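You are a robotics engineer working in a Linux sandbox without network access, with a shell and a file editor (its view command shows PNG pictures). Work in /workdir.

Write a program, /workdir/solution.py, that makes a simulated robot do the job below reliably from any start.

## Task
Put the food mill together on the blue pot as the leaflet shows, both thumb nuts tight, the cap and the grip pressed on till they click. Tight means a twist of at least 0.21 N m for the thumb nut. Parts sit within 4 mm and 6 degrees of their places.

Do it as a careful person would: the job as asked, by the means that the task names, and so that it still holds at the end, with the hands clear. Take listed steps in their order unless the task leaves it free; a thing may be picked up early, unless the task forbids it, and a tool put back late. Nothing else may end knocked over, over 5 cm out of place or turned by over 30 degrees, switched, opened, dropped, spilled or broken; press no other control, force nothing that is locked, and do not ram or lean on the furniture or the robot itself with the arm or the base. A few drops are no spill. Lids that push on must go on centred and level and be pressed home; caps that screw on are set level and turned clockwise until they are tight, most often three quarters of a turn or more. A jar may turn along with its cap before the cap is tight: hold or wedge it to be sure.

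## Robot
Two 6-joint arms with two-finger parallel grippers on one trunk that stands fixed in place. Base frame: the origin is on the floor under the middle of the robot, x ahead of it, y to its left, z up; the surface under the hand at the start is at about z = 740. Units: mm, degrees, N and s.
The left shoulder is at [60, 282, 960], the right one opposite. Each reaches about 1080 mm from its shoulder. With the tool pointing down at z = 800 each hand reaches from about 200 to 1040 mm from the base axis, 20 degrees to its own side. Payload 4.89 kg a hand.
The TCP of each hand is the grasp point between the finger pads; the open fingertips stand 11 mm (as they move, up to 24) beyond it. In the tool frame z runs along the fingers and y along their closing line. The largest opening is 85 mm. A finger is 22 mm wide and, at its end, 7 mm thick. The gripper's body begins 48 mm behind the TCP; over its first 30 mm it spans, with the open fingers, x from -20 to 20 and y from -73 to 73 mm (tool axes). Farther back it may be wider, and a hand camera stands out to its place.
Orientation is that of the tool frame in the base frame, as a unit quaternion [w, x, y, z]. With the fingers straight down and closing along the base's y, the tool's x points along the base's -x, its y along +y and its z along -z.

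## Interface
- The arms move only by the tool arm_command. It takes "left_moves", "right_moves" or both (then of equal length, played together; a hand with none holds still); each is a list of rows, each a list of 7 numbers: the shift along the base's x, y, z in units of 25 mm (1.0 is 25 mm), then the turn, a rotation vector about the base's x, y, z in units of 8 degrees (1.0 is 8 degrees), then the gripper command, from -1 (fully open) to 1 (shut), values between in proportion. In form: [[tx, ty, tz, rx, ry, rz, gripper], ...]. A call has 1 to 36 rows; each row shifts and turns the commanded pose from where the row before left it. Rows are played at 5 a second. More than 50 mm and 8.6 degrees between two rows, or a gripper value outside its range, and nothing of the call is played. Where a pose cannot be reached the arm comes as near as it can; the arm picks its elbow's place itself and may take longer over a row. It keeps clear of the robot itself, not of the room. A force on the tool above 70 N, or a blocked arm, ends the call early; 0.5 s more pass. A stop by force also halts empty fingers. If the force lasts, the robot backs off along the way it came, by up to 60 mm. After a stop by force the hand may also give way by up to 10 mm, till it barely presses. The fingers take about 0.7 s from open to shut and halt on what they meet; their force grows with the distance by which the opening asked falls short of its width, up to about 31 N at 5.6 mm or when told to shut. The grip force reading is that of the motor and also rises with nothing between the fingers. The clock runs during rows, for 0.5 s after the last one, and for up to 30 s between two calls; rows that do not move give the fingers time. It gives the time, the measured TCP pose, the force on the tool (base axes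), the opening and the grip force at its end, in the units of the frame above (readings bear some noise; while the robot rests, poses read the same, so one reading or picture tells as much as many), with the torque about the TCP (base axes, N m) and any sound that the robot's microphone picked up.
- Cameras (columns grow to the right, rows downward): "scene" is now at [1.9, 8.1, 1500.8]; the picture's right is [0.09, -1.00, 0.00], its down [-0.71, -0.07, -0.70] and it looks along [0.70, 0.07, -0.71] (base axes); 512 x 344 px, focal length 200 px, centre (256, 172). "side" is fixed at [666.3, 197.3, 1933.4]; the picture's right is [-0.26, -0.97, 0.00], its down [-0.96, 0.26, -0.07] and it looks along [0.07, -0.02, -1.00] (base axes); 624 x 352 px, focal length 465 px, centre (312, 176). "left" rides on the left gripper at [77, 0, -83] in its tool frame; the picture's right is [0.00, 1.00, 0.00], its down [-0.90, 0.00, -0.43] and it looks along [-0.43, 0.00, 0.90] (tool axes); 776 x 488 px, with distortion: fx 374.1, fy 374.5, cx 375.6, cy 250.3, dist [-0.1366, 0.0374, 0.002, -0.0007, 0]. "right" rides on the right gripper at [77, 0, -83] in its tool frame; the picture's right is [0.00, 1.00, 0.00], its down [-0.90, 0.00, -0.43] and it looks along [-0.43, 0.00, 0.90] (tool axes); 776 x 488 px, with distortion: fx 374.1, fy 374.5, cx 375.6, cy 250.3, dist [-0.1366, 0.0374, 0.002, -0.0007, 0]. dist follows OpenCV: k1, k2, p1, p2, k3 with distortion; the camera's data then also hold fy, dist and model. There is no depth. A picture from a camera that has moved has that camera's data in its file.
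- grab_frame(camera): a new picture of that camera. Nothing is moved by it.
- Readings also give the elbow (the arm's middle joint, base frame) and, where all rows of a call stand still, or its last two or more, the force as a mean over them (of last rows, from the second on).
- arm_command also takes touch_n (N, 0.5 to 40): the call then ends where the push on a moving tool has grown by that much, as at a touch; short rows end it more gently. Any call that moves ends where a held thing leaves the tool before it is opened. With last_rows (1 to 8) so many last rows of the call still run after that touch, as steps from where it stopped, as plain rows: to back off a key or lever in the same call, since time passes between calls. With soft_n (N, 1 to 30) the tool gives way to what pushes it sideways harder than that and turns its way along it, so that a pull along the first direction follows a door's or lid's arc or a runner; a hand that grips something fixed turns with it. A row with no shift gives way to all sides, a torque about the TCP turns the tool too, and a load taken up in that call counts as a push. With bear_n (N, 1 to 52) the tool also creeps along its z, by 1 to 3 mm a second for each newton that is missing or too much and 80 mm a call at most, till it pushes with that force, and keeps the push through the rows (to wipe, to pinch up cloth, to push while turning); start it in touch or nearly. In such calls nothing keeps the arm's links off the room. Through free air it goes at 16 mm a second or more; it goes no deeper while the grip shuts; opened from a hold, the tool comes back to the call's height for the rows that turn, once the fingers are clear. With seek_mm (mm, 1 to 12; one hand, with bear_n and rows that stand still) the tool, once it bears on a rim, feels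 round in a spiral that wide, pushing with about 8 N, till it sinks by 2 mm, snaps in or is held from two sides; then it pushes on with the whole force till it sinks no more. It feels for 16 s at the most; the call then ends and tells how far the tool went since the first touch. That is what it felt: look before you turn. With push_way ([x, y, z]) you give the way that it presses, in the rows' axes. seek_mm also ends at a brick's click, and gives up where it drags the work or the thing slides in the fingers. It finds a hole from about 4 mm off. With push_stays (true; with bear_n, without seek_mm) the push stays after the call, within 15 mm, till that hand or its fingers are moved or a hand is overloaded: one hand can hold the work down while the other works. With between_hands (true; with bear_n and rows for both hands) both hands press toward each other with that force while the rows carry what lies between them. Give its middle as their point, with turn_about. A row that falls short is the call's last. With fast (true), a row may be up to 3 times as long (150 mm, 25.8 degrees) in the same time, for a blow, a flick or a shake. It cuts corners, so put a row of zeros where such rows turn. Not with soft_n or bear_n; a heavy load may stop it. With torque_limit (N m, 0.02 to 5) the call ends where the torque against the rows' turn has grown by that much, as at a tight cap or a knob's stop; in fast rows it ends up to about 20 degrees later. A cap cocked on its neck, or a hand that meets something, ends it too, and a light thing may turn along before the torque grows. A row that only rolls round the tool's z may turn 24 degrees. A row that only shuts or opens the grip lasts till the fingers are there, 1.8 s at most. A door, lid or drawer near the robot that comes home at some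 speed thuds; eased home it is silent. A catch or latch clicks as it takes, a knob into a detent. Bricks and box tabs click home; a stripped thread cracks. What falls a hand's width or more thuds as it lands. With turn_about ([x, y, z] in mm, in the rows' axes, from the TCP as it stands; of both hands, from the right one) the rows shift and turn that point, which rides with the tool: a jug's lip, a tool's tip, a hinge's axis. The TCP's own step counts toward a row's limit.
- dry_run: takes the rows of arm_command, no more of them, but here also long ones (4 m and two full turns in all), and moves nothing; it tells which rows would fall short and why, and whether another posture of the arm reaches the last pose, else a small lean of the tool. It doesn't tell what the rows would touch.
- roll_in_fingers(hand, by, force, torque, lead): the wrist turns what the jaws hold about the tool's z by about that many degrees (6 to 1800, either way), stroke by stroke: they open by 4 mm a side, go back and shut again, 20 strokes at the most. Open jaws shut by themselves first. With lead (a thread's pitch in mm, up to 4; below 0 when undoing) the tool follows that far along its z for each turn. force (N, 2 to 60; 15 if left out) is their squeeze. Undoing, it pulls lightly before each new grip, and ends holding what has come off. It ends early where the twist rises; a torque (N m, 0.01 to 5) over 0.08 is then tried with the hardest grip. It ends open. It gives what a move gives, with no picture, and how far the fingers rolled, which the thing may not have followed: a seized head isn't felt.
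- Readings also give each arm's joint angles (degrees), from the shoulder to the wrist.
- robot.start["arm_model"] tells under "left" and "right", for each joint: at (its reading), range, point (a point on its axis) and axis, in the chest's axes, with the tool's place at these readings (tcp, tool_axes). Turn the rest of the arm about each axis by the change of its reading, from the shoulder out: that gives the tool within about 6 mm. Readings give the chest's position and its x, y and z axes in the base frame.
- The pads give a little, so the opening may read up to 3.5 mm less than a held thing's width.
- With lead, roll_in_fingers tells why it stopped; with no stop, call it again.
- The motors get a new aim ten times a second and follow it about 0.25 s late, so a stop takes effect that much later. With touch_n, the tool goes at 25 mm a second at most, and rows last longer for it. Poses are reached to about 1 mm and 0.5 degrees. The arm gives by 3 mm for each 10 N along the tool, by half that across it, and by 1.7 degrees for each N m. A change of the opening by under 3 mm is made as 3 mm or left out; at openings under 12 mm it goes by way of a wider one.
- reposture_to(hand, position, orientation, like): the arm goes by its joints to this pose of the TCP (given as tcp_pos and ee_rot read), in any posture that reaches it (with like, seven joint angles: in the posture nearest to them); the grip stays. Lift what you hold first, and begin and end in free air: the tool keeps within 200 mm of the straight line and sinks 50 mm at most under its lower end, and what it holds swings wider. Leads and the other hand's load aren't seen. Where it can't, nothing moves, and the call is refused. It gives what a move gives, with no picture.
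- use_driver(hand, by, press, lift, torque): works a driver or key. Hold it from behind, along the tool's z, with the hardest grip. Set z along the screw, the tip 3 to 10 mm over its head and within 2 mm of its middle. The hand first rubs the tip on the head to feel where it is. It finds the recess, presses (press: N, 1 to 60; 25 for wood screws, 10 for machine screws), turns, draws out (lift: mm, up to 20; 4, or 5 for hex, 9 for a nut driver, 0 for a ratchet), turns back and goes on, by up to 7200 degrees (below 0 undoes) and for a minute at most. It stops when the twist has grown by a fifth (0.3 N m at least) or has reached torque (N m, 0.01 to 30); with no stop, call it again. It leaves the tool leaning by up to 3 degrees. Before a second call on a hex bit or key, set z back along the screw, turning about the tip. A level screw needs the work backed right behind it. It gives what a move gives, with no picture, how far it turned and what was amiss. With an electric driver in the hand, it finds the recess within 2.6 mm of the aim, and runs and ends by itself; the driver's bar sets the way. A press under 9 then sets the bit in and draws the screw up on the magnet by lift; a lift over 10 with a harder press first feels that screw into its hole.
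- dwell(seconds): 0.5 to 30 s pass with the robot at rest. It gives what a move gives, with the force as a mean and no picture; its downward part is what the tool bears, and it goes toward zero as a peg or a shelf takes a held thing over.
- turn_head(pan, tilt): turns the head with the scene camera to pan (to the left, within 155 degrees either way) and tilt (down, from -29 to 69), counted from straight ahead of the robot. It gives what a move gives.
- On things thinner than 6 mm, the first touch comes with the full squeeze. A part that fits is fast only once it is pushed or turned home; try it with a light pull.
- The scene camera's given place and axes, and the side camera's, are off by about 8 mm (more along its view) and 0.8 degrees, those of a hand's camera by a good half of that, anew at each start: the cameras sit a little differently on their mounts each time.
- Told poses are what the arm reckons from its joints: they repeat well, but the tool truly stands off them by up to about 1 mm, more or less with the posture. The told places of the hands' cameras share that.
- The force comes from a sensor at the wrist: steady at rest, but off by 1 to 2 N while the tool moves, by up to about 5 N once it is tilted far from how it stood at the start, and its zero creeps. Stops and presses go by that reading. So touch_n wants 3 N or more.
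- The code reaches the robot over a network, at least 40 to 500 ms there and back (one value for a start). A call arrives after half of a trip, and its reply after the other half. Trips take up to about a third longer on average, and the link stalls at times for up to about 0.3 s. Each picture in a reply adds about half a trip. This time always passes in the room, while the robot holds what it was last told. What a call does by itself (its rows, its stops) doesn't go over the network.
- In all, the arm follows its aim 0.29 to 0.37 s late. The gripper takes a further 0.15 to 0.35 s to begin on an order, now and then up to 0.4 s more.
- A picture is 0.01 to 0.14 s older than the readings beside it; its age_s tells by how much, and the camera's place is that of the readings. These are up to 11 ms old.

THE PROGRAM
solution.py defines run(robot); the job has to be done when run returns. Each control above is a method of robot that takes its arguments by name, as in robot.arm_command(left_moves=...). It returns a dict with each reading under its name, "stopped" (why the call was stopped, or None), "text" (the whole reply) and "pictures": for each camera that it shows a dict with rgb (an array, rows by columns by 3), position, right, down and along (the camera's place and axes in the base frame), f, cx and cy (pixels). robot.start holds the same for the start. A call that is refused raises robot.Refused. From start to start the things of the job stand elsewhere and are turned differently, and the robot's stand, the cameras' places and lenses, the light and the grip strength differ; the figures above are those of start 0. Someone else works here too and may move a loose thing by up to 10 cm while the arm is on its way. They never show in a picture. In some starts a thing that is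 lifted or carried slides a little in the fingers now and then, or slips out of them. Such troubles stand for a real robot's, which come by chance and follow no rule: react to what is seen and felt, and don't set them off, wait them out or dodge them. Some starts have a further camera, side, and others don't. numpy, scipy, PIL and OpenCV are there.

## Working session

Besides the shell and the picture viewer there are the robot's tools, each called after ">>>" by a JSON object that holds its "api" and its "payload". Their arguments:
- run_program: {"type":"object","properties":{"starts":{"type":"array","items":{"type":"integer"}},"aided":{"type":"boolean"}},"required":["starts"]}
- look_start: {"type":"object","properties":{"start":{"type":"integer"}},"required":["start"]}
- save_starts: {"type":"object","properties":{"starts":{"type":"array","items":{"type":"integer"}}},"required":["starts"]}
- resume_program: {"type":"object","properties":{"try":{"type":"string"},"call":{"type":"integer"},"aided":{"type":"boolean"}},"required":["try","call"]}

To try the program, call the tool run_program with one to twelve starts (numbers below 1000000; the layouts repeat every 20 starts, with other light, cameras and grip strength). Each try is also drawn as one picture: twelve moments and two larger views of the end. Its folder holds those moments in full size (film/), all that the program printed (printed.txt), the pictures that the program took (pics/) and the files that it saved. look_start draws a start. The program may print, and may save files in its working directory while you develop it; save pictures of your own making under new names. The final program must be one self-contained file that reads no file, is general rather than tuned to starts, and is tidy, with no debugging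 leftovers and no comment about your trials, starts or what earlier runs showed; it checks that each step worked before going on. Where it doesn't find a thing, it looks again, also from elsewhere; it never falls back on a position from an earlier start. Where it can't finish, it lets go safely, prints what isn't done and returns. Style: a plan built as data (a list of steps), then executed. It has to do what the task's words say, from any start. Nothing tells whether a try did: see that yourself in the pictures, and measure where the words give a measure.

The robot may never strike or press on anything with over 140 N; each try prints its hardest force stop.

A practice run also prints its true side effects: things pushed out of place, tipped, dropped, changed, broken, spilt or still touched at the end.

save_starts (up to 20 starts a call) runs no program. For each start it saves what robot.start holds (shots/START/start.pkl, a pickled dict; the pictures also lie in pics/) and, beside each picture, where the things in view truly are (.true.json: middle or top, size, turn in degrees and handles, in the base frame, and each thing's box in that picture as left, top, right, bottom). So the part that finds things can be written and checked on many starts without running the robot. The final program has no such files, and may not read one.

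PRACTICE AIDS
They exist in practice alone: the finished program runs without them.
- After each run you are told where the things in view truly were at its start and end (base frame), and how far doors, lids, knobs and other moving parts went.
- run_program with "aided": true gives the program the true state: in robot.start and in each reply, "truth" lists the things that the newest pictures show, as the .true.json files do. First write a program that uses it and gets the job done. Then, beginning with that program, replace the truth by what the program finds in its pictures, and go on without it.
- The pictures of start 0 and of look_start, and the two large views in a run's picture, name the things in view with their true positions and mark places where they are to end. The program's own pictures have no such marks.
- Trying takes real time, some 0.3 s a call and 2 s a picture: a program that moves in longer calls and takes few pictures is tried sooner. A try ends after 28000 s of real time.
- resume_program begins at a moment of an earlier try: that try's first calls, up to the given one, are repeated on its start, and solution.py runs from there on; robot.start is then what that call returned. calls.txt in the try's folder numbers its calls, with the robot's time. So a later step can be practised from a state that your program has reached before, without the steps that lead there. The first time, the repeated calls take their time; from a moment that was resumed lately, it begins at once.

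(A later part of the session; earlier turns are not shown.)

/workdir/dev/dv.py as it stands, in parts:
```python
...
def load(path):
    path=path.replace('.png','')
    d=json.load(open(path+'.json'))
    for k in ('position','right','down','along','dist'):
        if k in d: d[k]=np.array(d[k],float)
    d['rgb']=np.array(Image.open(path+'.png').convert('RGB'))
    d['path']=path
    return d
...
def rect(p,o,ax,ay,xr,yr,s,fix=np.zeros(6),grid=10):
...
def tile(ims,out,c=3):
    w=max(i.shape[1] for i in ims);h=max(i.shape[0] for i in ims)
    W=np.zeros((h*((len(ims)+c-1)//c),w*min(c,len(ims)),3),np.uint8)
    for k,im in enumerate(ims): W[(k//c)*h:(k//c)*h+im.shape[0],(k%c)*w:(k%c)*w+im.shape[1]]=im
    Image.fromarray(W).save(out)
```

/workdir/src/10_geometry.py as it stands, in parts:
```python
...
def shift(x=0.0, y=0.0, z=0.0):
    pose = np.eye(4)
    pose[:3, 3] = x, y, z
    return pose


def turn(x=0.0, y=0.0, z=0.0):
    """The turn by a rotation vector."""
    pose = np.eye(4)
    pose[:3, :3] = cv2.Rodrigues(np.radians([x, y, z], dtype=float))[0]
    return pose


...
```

```bash
cd /workdir && cat solution.py dev/dv.py dev/mont.py && ls runs/002_start0/pics runs/003_start0/pics && python3 -c "
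import pickle
d=pickle.load(open('shots/0/start.pkl','rb'))
print(d.keys())
print(d['arm_model'])
import json
print(json.dumps(json.load(open('shots/0/pics/000_side.true.json')))[:3000])
"
```

```text
import math, time, pickle
import numpy as np, cv2
from scipy.spatial.transform import Rotation as Rot

DOWN = np.array([[-1., 0, 0], [0, 1, 0], [0, 0, -1]])
def rz(a): return Rot.from_euler('z', a, degrees=True).as_matrix()
def ry(a): return Rot.from_euler('y', a, degrees=True).as_matrix()
def rx(a): return Rot.from_euler('x', a, degrees=True).as_matrix()
def q2R(q): return Rot.from_quat([q[1], q[2], q[3], q[0]]).as_matrix()
CAM_AT = np.array([77., 0, -83]); CAM_ALONG = np.array([-0.4315, 0, 0.9021])
class Rig:
    def __init__(s, robot):
        s.r = robot; s.last = robot.start; s.g = {'left': -1., 'right': -1.}
        s.log = []
    def pos(s, h): return np.array(s.last[h + '_tcp_pos'], float)
    def R(s, h): return q2R(s.last[h + '_ee_rot'])
    def note(s, o, tag=''):
        s.last = {**s.last, **o}
        return o
    def rows(s, h, p, R=None, g=None, step=45., turn=8., p0=None, R0=None):
        p0 = s.pos(h) if p0 is None else p0; R0 = s.R(h) if R0 is None else R0
        R = R0 if R is None else R
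        d = np.asarray(p, float) - p0; w = np.degrees(Rot.from_matrix(R @ R0.T).as_rotvec())
        n = max(1, int(math.ceil(max(np.linalg.norm(d) / step, np.linalg.norm(w) / turn))))
        g = s.g[h] if g is None else g
        return [list(d / n / 25) + list(w / n / 8) + [g] for _ in range(n)]
    def play(s, h, rows, **kw):
        for i in range(0, len(rows), 36):
            o = s.note(s.r.arm_command(**{h + '_moves': [[float(x) for x in r] for r in rows[i:i + 36]]}, **kw))
            s.g[h] = rows[min(i + 35, len(rows) - 1)][6]
            if o['stopped']: break
        return o
    def move(s, h, p, R=None, g=None, step=45., turn=8., **kw):
        o = s.play(h, s.rows(h, p, R, g, step, turn), **kw)
        print('move', h, np.round(p, 1), '->', s.pos(h), 'F', o[h + '_wrist_force'], 'T', o[h + '_wrist_torque'], 'w', o[h + '_width'], o['stopped'], 't', o['time_s'], list(o.get('pictures', {})))
        return o
    def cam_pose(s, target, dist, R):
        along = R @ CAM_ALONG
        return np.asarray(target, float) - along * dist - R @ CAM_AT
    def snap(s, cam):
        o = s.note(s.r.grab_frame(camera=cam)); return o['pictures'][cam]
def run(robot):
    g = Rig(robot)
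    T = {}
    cmd = {h: (g.pos(h), g.R(h)) for h in ('left', 'right')}
    rec = []
    def go(**to):
        rows = {h: g.rows(h, p, R, p0=cmd[h][0], R0=cmd[h][1]) for h, (p, R) in to.items()}
        n = max(len(r) for r in rows.values())
        for h in rows: rows[h] += [[0] * 6 + [-1]] * (n + 1 - len(rows[h])); cmd[h] = (np.array(to[h][0], float), to[h][1])
        g.note(robot.arm_command(**{h + '_moves': [[float(x) for x in r] for r in rows[h]] for h in rows}))
        for h in to:
            o = g.note(robot.grab_frame(camera=h))
            for t in o['truth']: T[t['name']] = t
            rec.append(dict(hand=h, tcp=o.get(h + '_tcp_pos'), q=o.get(h + '_ee_rot'), w=o.get(h + '_width'), truth=o['truth'], keys=list(o), pic=o['pictures'][h]))
    go(left=([600, 330, 1100], DOWN), right=([600, -200, 1100], DOWN))
    go(left=([790, 540, 1100], DOWN), right=([790, -230, 1100], DOWN))
    go(left=([790, 220, 1100], DOWN), right=([600, -330, 1100], DOWN))
    for yaw in (0, 110, 0, -110):
        to = {}
        R = rz(yaw) @ ry(5) @ DOWN
        c = np.array(T['blue enamel pot']['centre']) + [-130, 30, 0]
        to['left'] = (g.cam_pose(c, 300, R), R)
        c = np.array(T['cross bar']['centre']) + [0, -40, 0]; c[1] = min(c[1], to['left'][0][1] - 400)
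        to['right'] = (g.cam_pose(c, 280, R), R)
        go(**to)
    pickle.dump(rec, open('rec.pkl', 'wb'))
import json, glob, numpy as np, cv2
from PIL import Image
from scipy.spatial.transform import Rotation as Rot
def load(path):
    path=path.replace('.png','')
    d=json.load(open(path+'.json'))
    for k in ('position','right','down','along','dist'):
        if k in d: d[k]=np.array(d[k],float)
    d['rgb']=np.array(Image.open(path+'.png').convert('RGB'))
    d['path']=path
    return d
def KD(p): return np.array([[p['f'],0,p['cx']],[0,p.get('fy',p['f']),p['cy']],[0,0,1.]]), p.get('dist',np.zeros(5))
def pose(p,fix=np.zeros(6)):
    A=np.array([p['right'],p['down'],p['along']]).T
    u,_,vt=np.linalg.svd(A); A=u@vt
    return A@Rot.from_rotvec(np.radians(fix[3:6])).as_matrix(), p['position']+A@fix[:3]
def proj(p,P,fix=np.zeros(6)):
    A,e=pose(p,fix); X=(np.asarray(P,float)-e)@A
    x=X[...,0]/X[...,2]; y=X[...,1]/X[...,2]; K,d=KD(p); r2=x*x+y*y
    s=1+d[0]*r2+d[1]*r2*r2
    xd=x*s+2*d[2]*x*y+d[3]*(r2+2*x*x); yd=y*s+d[2]*(r2+2*y*y)+2*d[3]*x*y
    return np.stack([xd*K[0,0]+K[0,2],yd*K[1,1]+K[1,2]],-1)
def rays(p,uv,fix=np.zeros(6)):
    K,d=KD(p); n=cv2.undistortPointsIter(np.asarray(uv,float).reshape(-1,1,2),K,d,None,None,(3,30,1e-9))[:,0]
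    A,e=pose(p,fix); r=np.c_[n,np.ones(len(n))]@A.T
    return e,r/np.linalg.norm(r,axis=1)[:,None]
def rect(p,o,ax,ay,xr,yr,s,fix=np.zeros(6),grid=10):
    xs=np.arange(xr[0],xr[1],1/s); ys=np.arange(yr[1],yr[0],-1/s)
    P=np.asarray(o,float)+xs[None,:,None]*np.asarray(ax)+ys[:,None,None]*np.asarray(ay)
    uv=proj(p,P,fix).astype(np.float32)
    im=cv2.remap(p['rgb'],uv[...,0],uv[...,1],cv2.INTER_CUBIC)
    if grid:
        ov=im.copy()
        for x in np.arange(np.ceil(xr[0]/grid)*grid,xr[1],grid):
            c=int(round((x-xr[0])*s)); cv2.line(ov,(c,0),(c,im.shape[0]),(0,255,255),1); cv2.putText(im,'%g'%x,(c+1,10),0,.35,(255,255,0),1)
        for y in np.arange(np.ceil(yr[0]/grid)*grid,yr[1],grid):
            c=int(round((yr[1]-y)*s)); cv2.line(ov,(0,c),(im.shape[1],c),(0,255,255),1); cv2.putText(im,'%g'%y,(0,c-1),0,.35,(255,255,0),1)
        im=cv2.addWeighted(im,.75,ov,.25,0)
    return im
def side(p,o,xr,yr,s,fix=np.zeros(6),grid=10):
    A,e=pose(p,fix); d=np.asarray(o,float)-e; d[2]=0; d/=np.linalg.norm(d)
    return rect(p,o,[d[1],-d[0],0],[0,0,1],xr,yr,s,fix,grid)
def tile(ims,out,c=3):
    w=max(i.shape[1] for i in ims);h=max(i.shape[0] for i in ims)
    W=np.zeros((h*((len(ims)+c-1)//c),w*min(c,len(ims)),3),np.uint8)
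    for k,im in enumerate(ims): W[(k//c)*h:(k//c)*h+im.shape[0],(k%c)*w:(k%c)*w+im.shape[1]]=im
    Image.fromarray(W).save(out)
import sys
from PIL import Image, ImageDraw
import argparse
ap=argparse.ArgumentParser(); ap.add_argument('out'); ap.add_argument('files',nargs='+'); ap.add_argument('-c',type=int,default=2); ap.add_argument('-s',type=float,default=1); ap.add_argument('-r',action='store_true'); ap.add_argument('--crop',default=None)
a=ap.parse_args()
ims=[]
for f in a.files:
    im=Image.open(f).convert('RGB')
    if a.crop: im=im.crop(tuple(map(int,a.crop.split(','))))
    if a.r: im=im.rotate(180)
    im=im.resize((int(im.width*a.s),int(im.height*a.s)),Image.LANCZOS if a.s<1 else Image.BICUBIC)
    ImageDraw.Draw(im).text((3,3),'/'.join(f.split('/')[-3:]),fill=(255,255,0))
    ims.append(im)
w=max(i.width for i in ims);h=max(i.height for i in ims)
W=Image.new('RGB',(w*a.c,h*((len(ims)+a.c-1)//a.c)))
for k,im in enumerate(ims): W.paste(im,((k%a.c)*w,(k//a.c)*h))
W.save(a.out)
runs/002_start0/pics:
000_left.json
000_left.png
000_right.json
000_right.png
000_scene.json
000_scene.png
000_side.json
000_side.png
003_right.json
003_right.png
006_right.json
006_right.png
008_right.json
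008_right.png
010_right.json
010_right.png
013_right.json
013_right.png
015_right.json
015_right.png
017_right.json
017_right.png

runs/003_start0/pics:
000_left.json
000_left.png
000_right.json
000_right.png
000_scene.json
000_scene.png
000_side.json
000_side.png
005_right.json
005_right.png
008_right.json
008_right.png
012_right.json
012_right.png
016_right.json
016_right.png
020_right.json
020_right.png
024_right.json
024_right.png
027_right.json
027_right.png
031_right.json
031_right.png
035_right.json
035_right.png
038_right.json
038_right.png
042_right.json
042_right.png
046_right.json
046_right.png
049_right.json
049_right.png
053_right.json
053_right.png
057_right.json
057_right.png
060_right.json
060_right.png
067_left.json
067_left.png
071_left.json
071_left.png
074_left.json
074_left.png
078_left.json
078_left.png
082_left.json
082_left.png
085_left.json
085_left.png
089_left.json
089_left.png
092_left.json
092_left.png
096_left.json
096_left.png
100_left.json
100_left.png
103_left.json
103_left.png
dict_keys(['stopped', 'text', 'time_s', 'left_tcp_pos', 'left_ee_rot', 'left_wrist_force', 'left_wrist_torque', 'left_width', 'left_grasp_force', 'left_joint angles', 'left_elbow', 'right_tcp_pos', 'right_ee_rot', 'right_wrist_force', 'right_wrist_torque', 'right_width', 'right_grasp_force', 'right_joint angles', 'right_elbow', 'chest position', 'chest axes', 'head pan, tilt', 'pictures', 'arm_model'])
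{'left': {'at': [0.02, -2.14, 0.0, 99.06, 96.94, 90.0, 0.0], 'range': [[-170.0, 170.0], [-95.0, 112.0], [0.0, 0.0], [2.0, 164.0], [-66.0, 273.0], [-170.0, 170.0], [-175.0, 175.0]], 'point': [[60.0, 420.0, 0.0], [60.0, 282.0, 0.0], [60.0, 282.0, 0.0], [44.1, 413.0, 424.7], [433.3, 412.9, 377.5], [433.2, 285.9, 377.5], [533.3, 285.8, 277.5]], 'axis': [[0.0, 0.0, -1.0], [0.0003, 1.0, 0.0], [0.0, 0.0, 0.0], [0.0003, 1.0, 0.0], [-0.0003, -1.0, 0.0], [1.0, -0.0003, 0.0003], [-0.0003, 0.0001, 1.0]], 'slides': [False, False, False, False, False, False, False], 'tcp': [533.3, 285.8, 135.4], 'tool_axes': [[-1.0, 0.0003, -0.0003], [0.0003, 1.0, -0.0001], [0.0003, -0.0001, -1.0]]}, 'right': {'at': [10.3, 8.55, 0.0, 88.62, 97.15, 90.01, 10.3], 'range': [[-170.0, 170.0], [-95.0, 112.0], [0.0, 0.0], [2.0, 164.0], [-66.0, 273.0], [-170.0, 170.0], [-175.0, 175.0]], 'point': [[60.0, -420.0, 0.0], [35.3, -284.2, 0.0], [35.3, -284.2, 0.0], [120.9, -401.8, 420.3], [503.6, -332.3, 371.3], [480.9, -207.3, 371.3], [579.2, -189.5, 271.3]], 'axis': [[0.0, 0.0, 1.0], [-0.1788, 0.9839, 0.0], [0.0, 0.0, 0.0], [-0.1788, 0.9839, 0.0], [0.1788, -0.9839, 0.0], [-0.9839, -0.1788, 0.0005], [-0.0005, -0.0002, -1.0]], 'slides': [False, False, False, False, False, False, False], 'tcp': [579.2, -189.5, 129.2], 'tool_axes': [[-1.0, 0.0, 0.0005], [0.0, 1.0, -0.0002], [-0.0005, -0.0002, -1.0]]}}
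{"time_s": 0.0, "things": [{"name": "blue enamel pot", "centre": [799.0, 226.0, 783.0], "size": [260.0, 180.0, 85.0], "yaw": -90.0, "tilt": 0, "foot_top_z": [740.0, 825.0], "handles": [[799.0, 104.0, 813.0], [800.0, 348.0, 813.0]], "box": [232, 119, 338, 194]}, {"name": "food mill bowl", "centre": [873.0, 611.0, 790.0], "size": [246.0, 289.0, 101.0], "yaw": 29.0, "tilt": 0, "foot_top_z": [740.0, 841.0], "box": [66, 125, 170, 221]}, {"name": "sieve disc", "centre": [830.0, -1.0, 751.0], "size": [120.0, 120.0, 23.0], "yaw": -82.0, "tilt": 0, "foot_top_z": [740.0, 763.0], "box": [345, 103, 391, 149]}, {"name": "spiral sweeper", "centre": [827.0, -183.0, 798.0], "size": [112.0, 112.0, 117.0], "yaw": -63.0, "tilt": 0, "foot_top_z": [740.0, 857.0], "box": [415, 88, 460, 130]}, {"name": "coil spring", "centre": [574.0, 88.0, 754.0], "size": [20.0, 20.0, 28.0], "yaw": 18.0, "tilt": 0, "foot_top_z": [740.0, 768.0], "box": [357, 227, 366, 236]}, {"name": "white collar", "centre": [653.0, 494.0, 746.0], "size": [28.0, 28.0, 11.0], "yaw": -92.0, "tilt": 0, "foot_top_z": [740.0, 751.0], "box": [192, 236, 204, 248]}, {"name": "cross bar", "centre": [692.0, -80.0, 748.0], "size": [248.0, 24.0, 16.0], "yaw": -82.0, "tilt": 0, "foot_top_z": [740.0, 756.0], "box": [366, 147, 459, 193]}, {"name": "red crank", "centre": [592.0, -15.0, 758.0], "size": [94.0, 24.0, 36.0], "yaw": 146.0, "tilt": 0, "foot_top_z": [740.0, 776.0], "box": [389, 195, 409, 233]}, {"name": "thumb nut", "centre": [611.0, 275.0, 748.0], "size": [30.0, 30.0, 17.0], "yaw": 115.0, "tilt": 0, "foot_top_z": [740.0, 757.0], "box": [280, 230, 292, 242]}, {"name": "thumb nut", "centre": [628.0, 337.0, 748.0], "size": [30.0, 30.0, 17.0], "yaw": -24.0, "tilt": 0, "foot_top_z": [740.0, 757.0], "box": [254, 230, 266, 242]}, {"name":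 "wooden grip", "centre": [576.0, -175.0, 755.0], "size": [32.0, 32.0, 46.0], "yaw": 13.0, "tilt": 83, "foot_top_z": [736.0, 773.0], "box": [452, 194, 470, 214]}, {"name": "red cap", "centre": [558.0, -102.0, 749.0], "size": [22.0, 22.0, 19.0], "yaw": -36.0, "tilt": 0, "foot_top_z": [740.0, 759.0], "box": [430, 214, 440, 223]}]}
```

View /workdir/start0/pics/000_side.png

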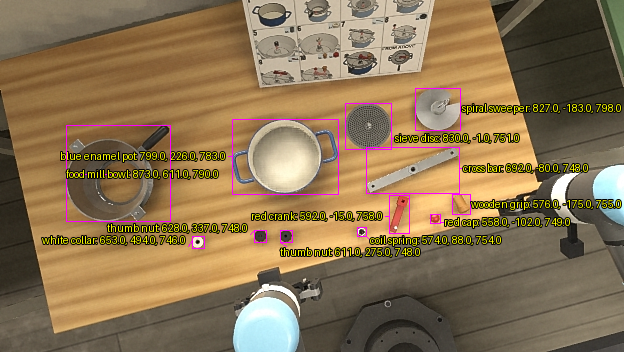

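```bash
cd /workdir && ls pics; python3 dev/mont.py pics/m.png runs/002_start0/pics/0{08,10,13,15}_right.png -c 2 -r
```

```text
(no output)
```

View /workdir/pics/m.png

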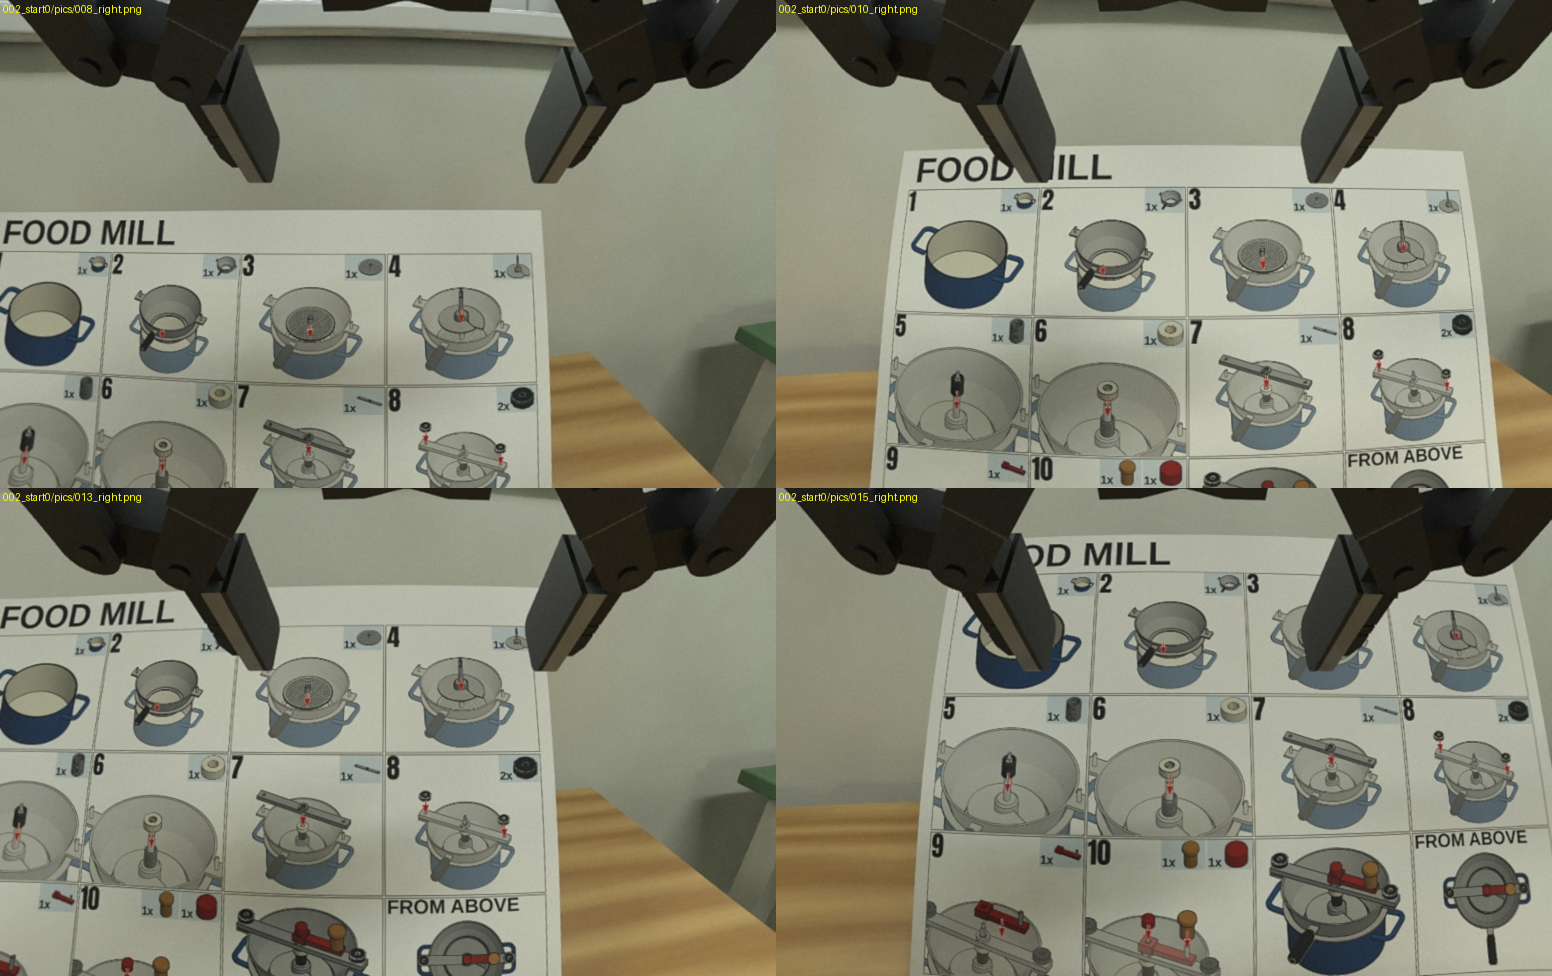

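```bash
cd /workdir && python3 -c "
import pickle,sys
sys.path.insert(0,'dev')
import dv,numpy as np
r=pickle.load(open('runs/006_start84/rec.pkl','rb'))
dv.tile([x['pic']['rgb'][::-1,::-1] for x in r[:6]],'pics/m.png',2)
print(r[0]['pic'].keys())
"
```

```text
dict_keys(['position', 'right', 'down', 'along', 'f', 'cx', 'cy', 'fy', 'dist', 'model', 'age_s', 'rgb'])
```

View /workdir/pics/m.png

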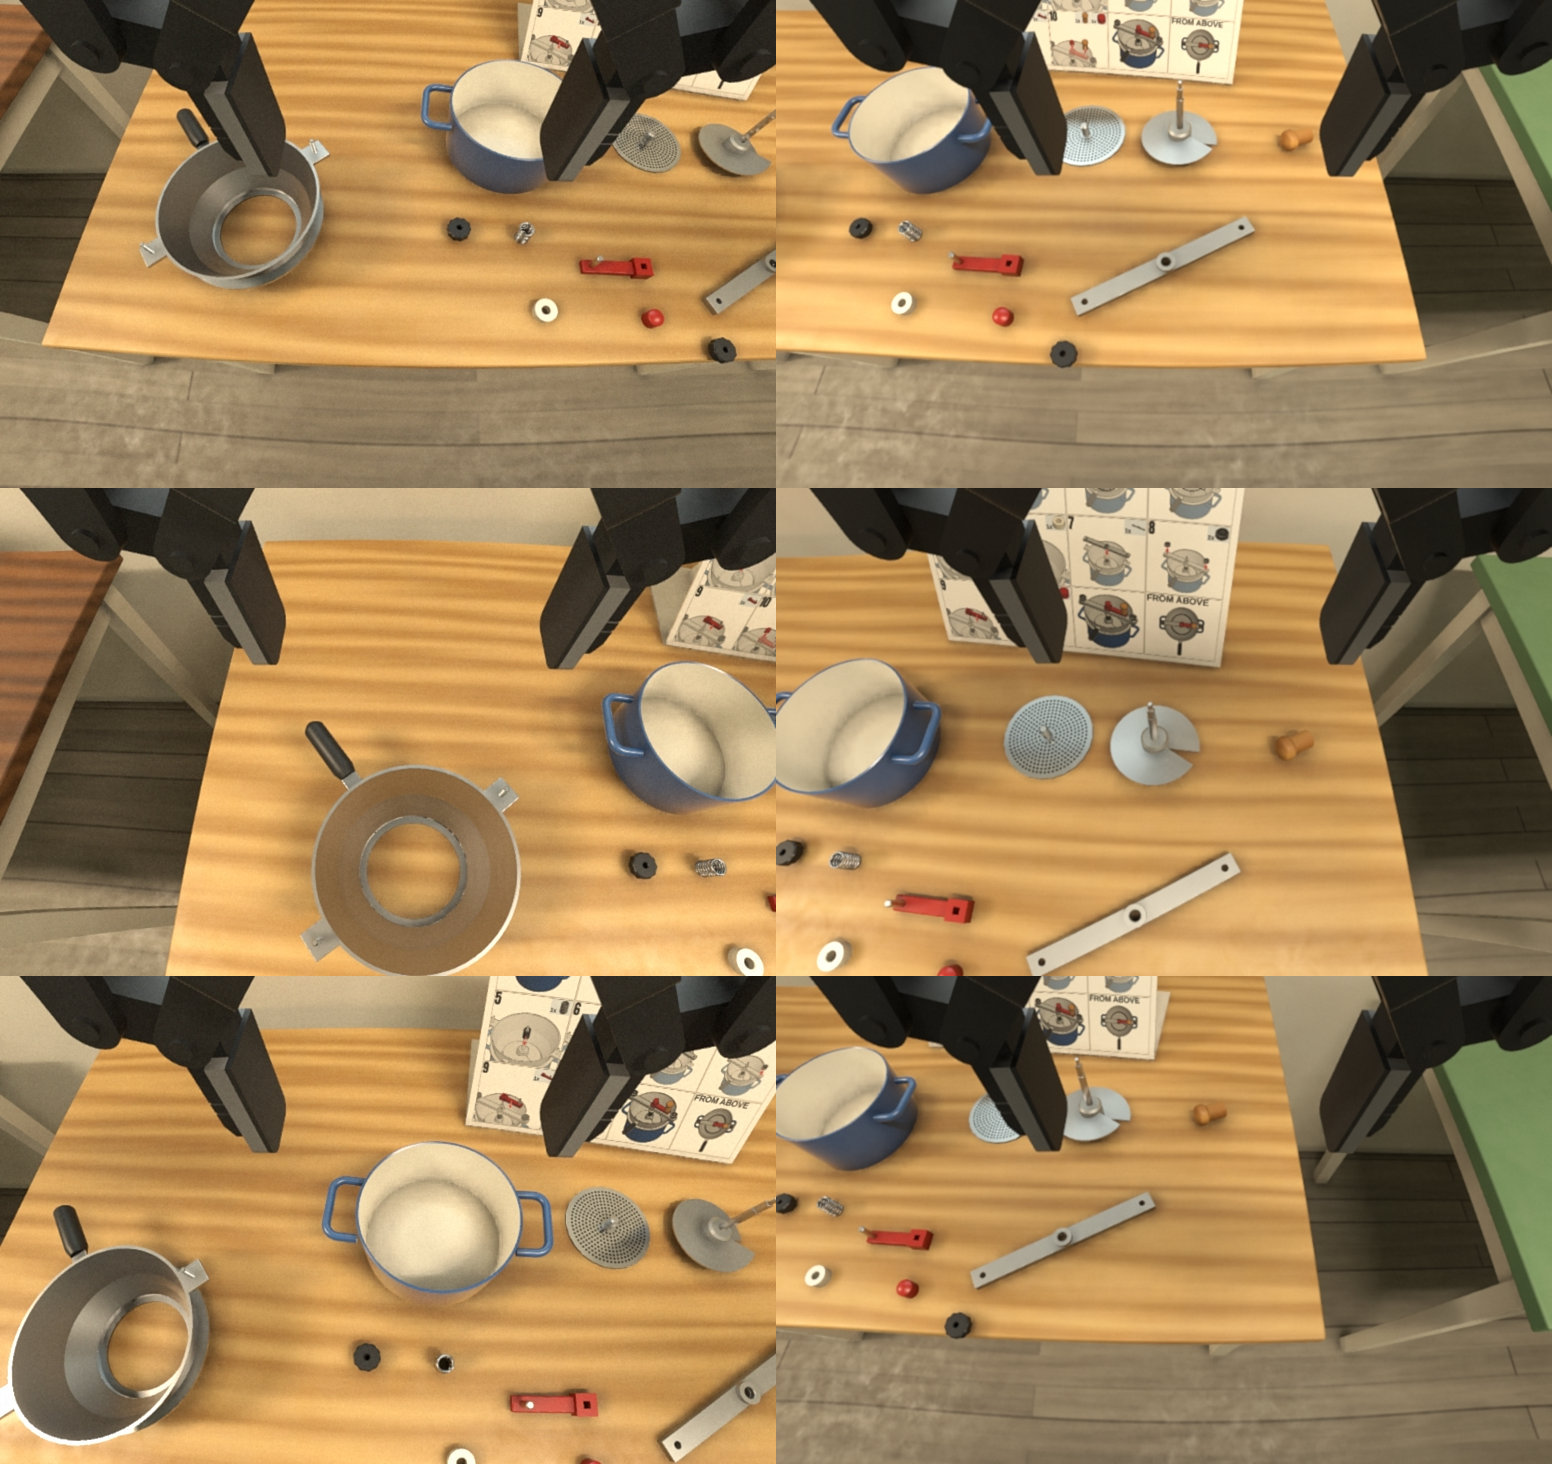

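```bash
cd /workdir && export OMP_NUM_THREADS=1 OPENBLAS_NUM_THREADS=1 && cp src/20_shapes.py dev/shapes_param.py && cat > /tmp/a.py <<'E'
exec(open('/workdir/dev/ld.py').read())
r=pickle.load(open('runs/006_start84/rec.pkl','rb'))
for x in r[:6]:
    for t in x['truth']:
        if t['name']=='leaflet': print(t)
L=[t for x in r for t in x['truth'] if t['name']=='leaflet'][0]
ims=[]
for k in (3,4):
    p=r[k]['pic']
    P=shift(*L['centre'])@turn(z=L['yaw'])
    ims.append(dv.rect(p,[P[0,3],P[1,3],740],P[:3,0],P[:3,1],(-280,280),(-140,160),1.4,grid=20))
d=pickle.load(open('shots/4/start.pkl','rb'))
print(list(d['pictures']))
ims.append(cv2.resize(d['pictures']['scene']['rgb'][0:150,150:400],None,fx=3,fy=3,interpolation=cv2.INTER_CUBIC))
dv.tile(ims,'pics/m.png',2)
E
python3 /tmp/a.py; cat dev/dims.py | head -70
```

```text
['scene', 'right', 'left', 'side']
# joint fit of camera mounts, part poses and dimensions on the start-0 close-ups
exec(open('/workdir/dev/ld.py').read())
hands={h:FH(h,told_mount0(h)) for h in ('left','right')}
f=np.array([1.256,5.247,-6.311,0.321,-0.28,-0.115]); hands['right'].mount=hands['right'].mount@shift(*f[:3])@turn(*f[3:])
f=np.array([-.7,-2.3,3.5,-.28,.45,-.39]); hands['left'].mount=hands['left'].mount@shift(*f[:3])@turn(*f[3:])
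views=[]
for fn in sorted(glob.glob('/workdir/runs/003_start0/pics/*.png'))+sorted(glob.glob('/workdir/runs/005_start0/pics/*.png')):
    h=fn.split('_')[-1][:-4]
    if h in hands and '000_' not in fn: v=View(dv.load(fn),hands[h],85.2); v.fn=fn; v.tool0=v.tool.copy(); views.append(v)
th=[t for t in json.load(open('/workdir/shots/0/pics/000_scene.true.json'))['things'] if t['centre'][:2]!=[611,275]]
poses={NAMES[t['name']]:true_pose(t) for t in th}
poses['grip']=shift(576,-175,755)@turn(z=13)@turn(y=-83)@shift(z=-23)
D=dict(DIMS); D.update(fx=11,fo=7.2,fl=37.5,ft=0,fw=0)
def allshapes(D):
    S=shapes(D); tip=tip_reach(85.2)+D['ft']; w=42.6+D['fw']
    S['pads']=[Box((-D['fx'],D['fx']),(s*w,s*(w+D['fo'])),(tip-D['fl'],tip)) for s in (-1,1)]
    return S
fixed=dict(ph=.05,sz=.1,dh=.1,sh=.3,ch=.3,ah=.3,kt=.3,nh=.3,gh=.3,qh=.3,fx=.3)
keys=list(D); D0=dict(D); names=list(poses)
nv=len(views); N=12+6*len(names)+len(keys)+6*nv
sig=np.r_[[5,5,5,.5,.5,.5]*2,np.concatenate([[3,3,.3,.01,.01,3] if n!='grip' else [3,3,3,3,3,3] for n in names]),[fixed.get(k,1.5) for k in keys],[.5,.5,.5,.04,.04,.04]*nv]
tot=np.zeros(N)
for it,reach in enumerate([5,5,4,3,3,2,2,1.5,1.5,1.5,1.2,1.2]):
    S=allshapes(D); Sk={k:allshapes({**D,k:D[k]+.002}) for k in keys}
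    H=np.diag(1/sig**2); b=-tot/sig**2; stats={}
    for vi,v in enumerate(views):
        eye=v.pose[:3,3]; hi=0 if v.hand.name=='left' else 6
        for ni,n in enumerate(names+['pads']):
            P=v.tool if n=='pads' else poses[n]
            if n!='pads' and (np.linalg.norm(P[:3,3]-eye)>(480 if n in('pot','bowl','bar','sweeper','disc') else 330)): continue
            scr=[] if n=='pads' else [(hand_solids(85.2),v.tool)]+[(S[m],poses[m]) for m in names if m!=n and m in('pot','bowl','sweeper','grip')]
            t=Trace(S[n],P,v,scr)
            if len(t.points)<15: continue
            pts,pull,miss=t.equations(P,reach)
            sc=.3 if n=='pads' else 1/np.sqrt(max(1,len(pts)/150))
            pull=pull*sc; miss=miss*sc
            J=np.zeros((len(pts),N))
            J[:,hi:hi+6]=-levers(pts,pull,eye,v.tool[:3,:3])
            if n!='pads':
                J[:,12+6*ni:18+6*ni]=levers(pts,pull,P[:3,3],np.eye(3))
                o=N-6*nv+6*vi; J[:,o:o+6]=-levers(pts,pull,v.tool[:3,3],np.eye(3))
            step=3*np.linalg.norm(eye-P[:3,3])/v.focal[0]
            for ki,k in enumerate(keys):
                A=Sk[k][n]
                if all(np.array_equal(getattr(x,'a',getattr(x,'low',0)),getattr(y,'a',getattr(y,'low',0))) and np.array_equal(getattr(x,'high',0),getattr(y,'high',0)) and np.array_equal(x.at,y.at) and getattr(x,'sweep',0)==getattr(y,'sweep',0) and np.array_equal(getattr(x,'low',0),getattr(y,'low',0)) for x,y in zip(A,S[n])): continue
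                q=np.vstack([apply(s.at,s.edges(apply(inv(P@s.at),eye),step)[0]) for s in A])
                if len(q)!=len(t.keep): continue
                J[:,12+6*len(names)+ki]=((apply(P,q[t.keep])-pts)/.002*pull).sum(1)
            H+=J.T@J; b+=J.T@miss
            stats.setdefault(n,[]).append(t.support(P,.6))
    d=np.linalg.solve(H,b)*1.3; tot+=d
    for i,h in enumerate(('left','right')): hands[h].mount=nudged(hands[h].mount,d[6*i:6*i+6])
    for ni,n in enumerate(names): poses[n]=nudged(poses[n],d[12+6*ni:18+6*ni])
    for ki,k in enumerate(keys): D[k]+=d[12+6*len(names)+ki]
    for vi,v in enumerate(views): v.tool=nudged(v.tool,d[N-6*nv+6*vi:][:6])
print({n:round(float(sum(s)[0]/sum(s)[1]),2) for n,s in stats.items()})
sd=np.sqrt(np.diag(np.linalg.inv(H)))
print(' '.join('%s=%.2f(%.1f)'%(k,D[k],sd[12+6*len(names)+i]) for i,k in enumerate(keys)))
for h in hands: print(h,offset(hands[h].told_mount,hands[h].mount),hands[h].mount[:3,3])
for n in names: print(n,poses[n][:3,3],round(heading(poses[n]),1),round(lean(poses[n]),1))
print('view errs',np.array([offset(v.tool0,v.tool) for v in views]).std(0),np.array([offset(v.tool0,v.tool) for v in views]).mean(0))
S=allshapes(D)
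def V(k): return [v for v in views if '003_start0/pics/%03d'%k in v.fn][0]
ims=[draw(V(k),[(S[n],poses[n])],'auto',s) for k,n,s in [(100,'bowl',1.9),(96,'bowl',2.2),(85,'pot',1.9),(60,'pot',5)]]
0 and ims.append(draw(V(5),[(S['pads'],V(5).tool)],(130,310,270,460),3.4))
dv.tile(ims,'/tmp/m.png',2)
pickle.dump((D,{h:hands[h].mount for h in hands},poses),open('/workdir/dev/dims.pkl','wb'))
```

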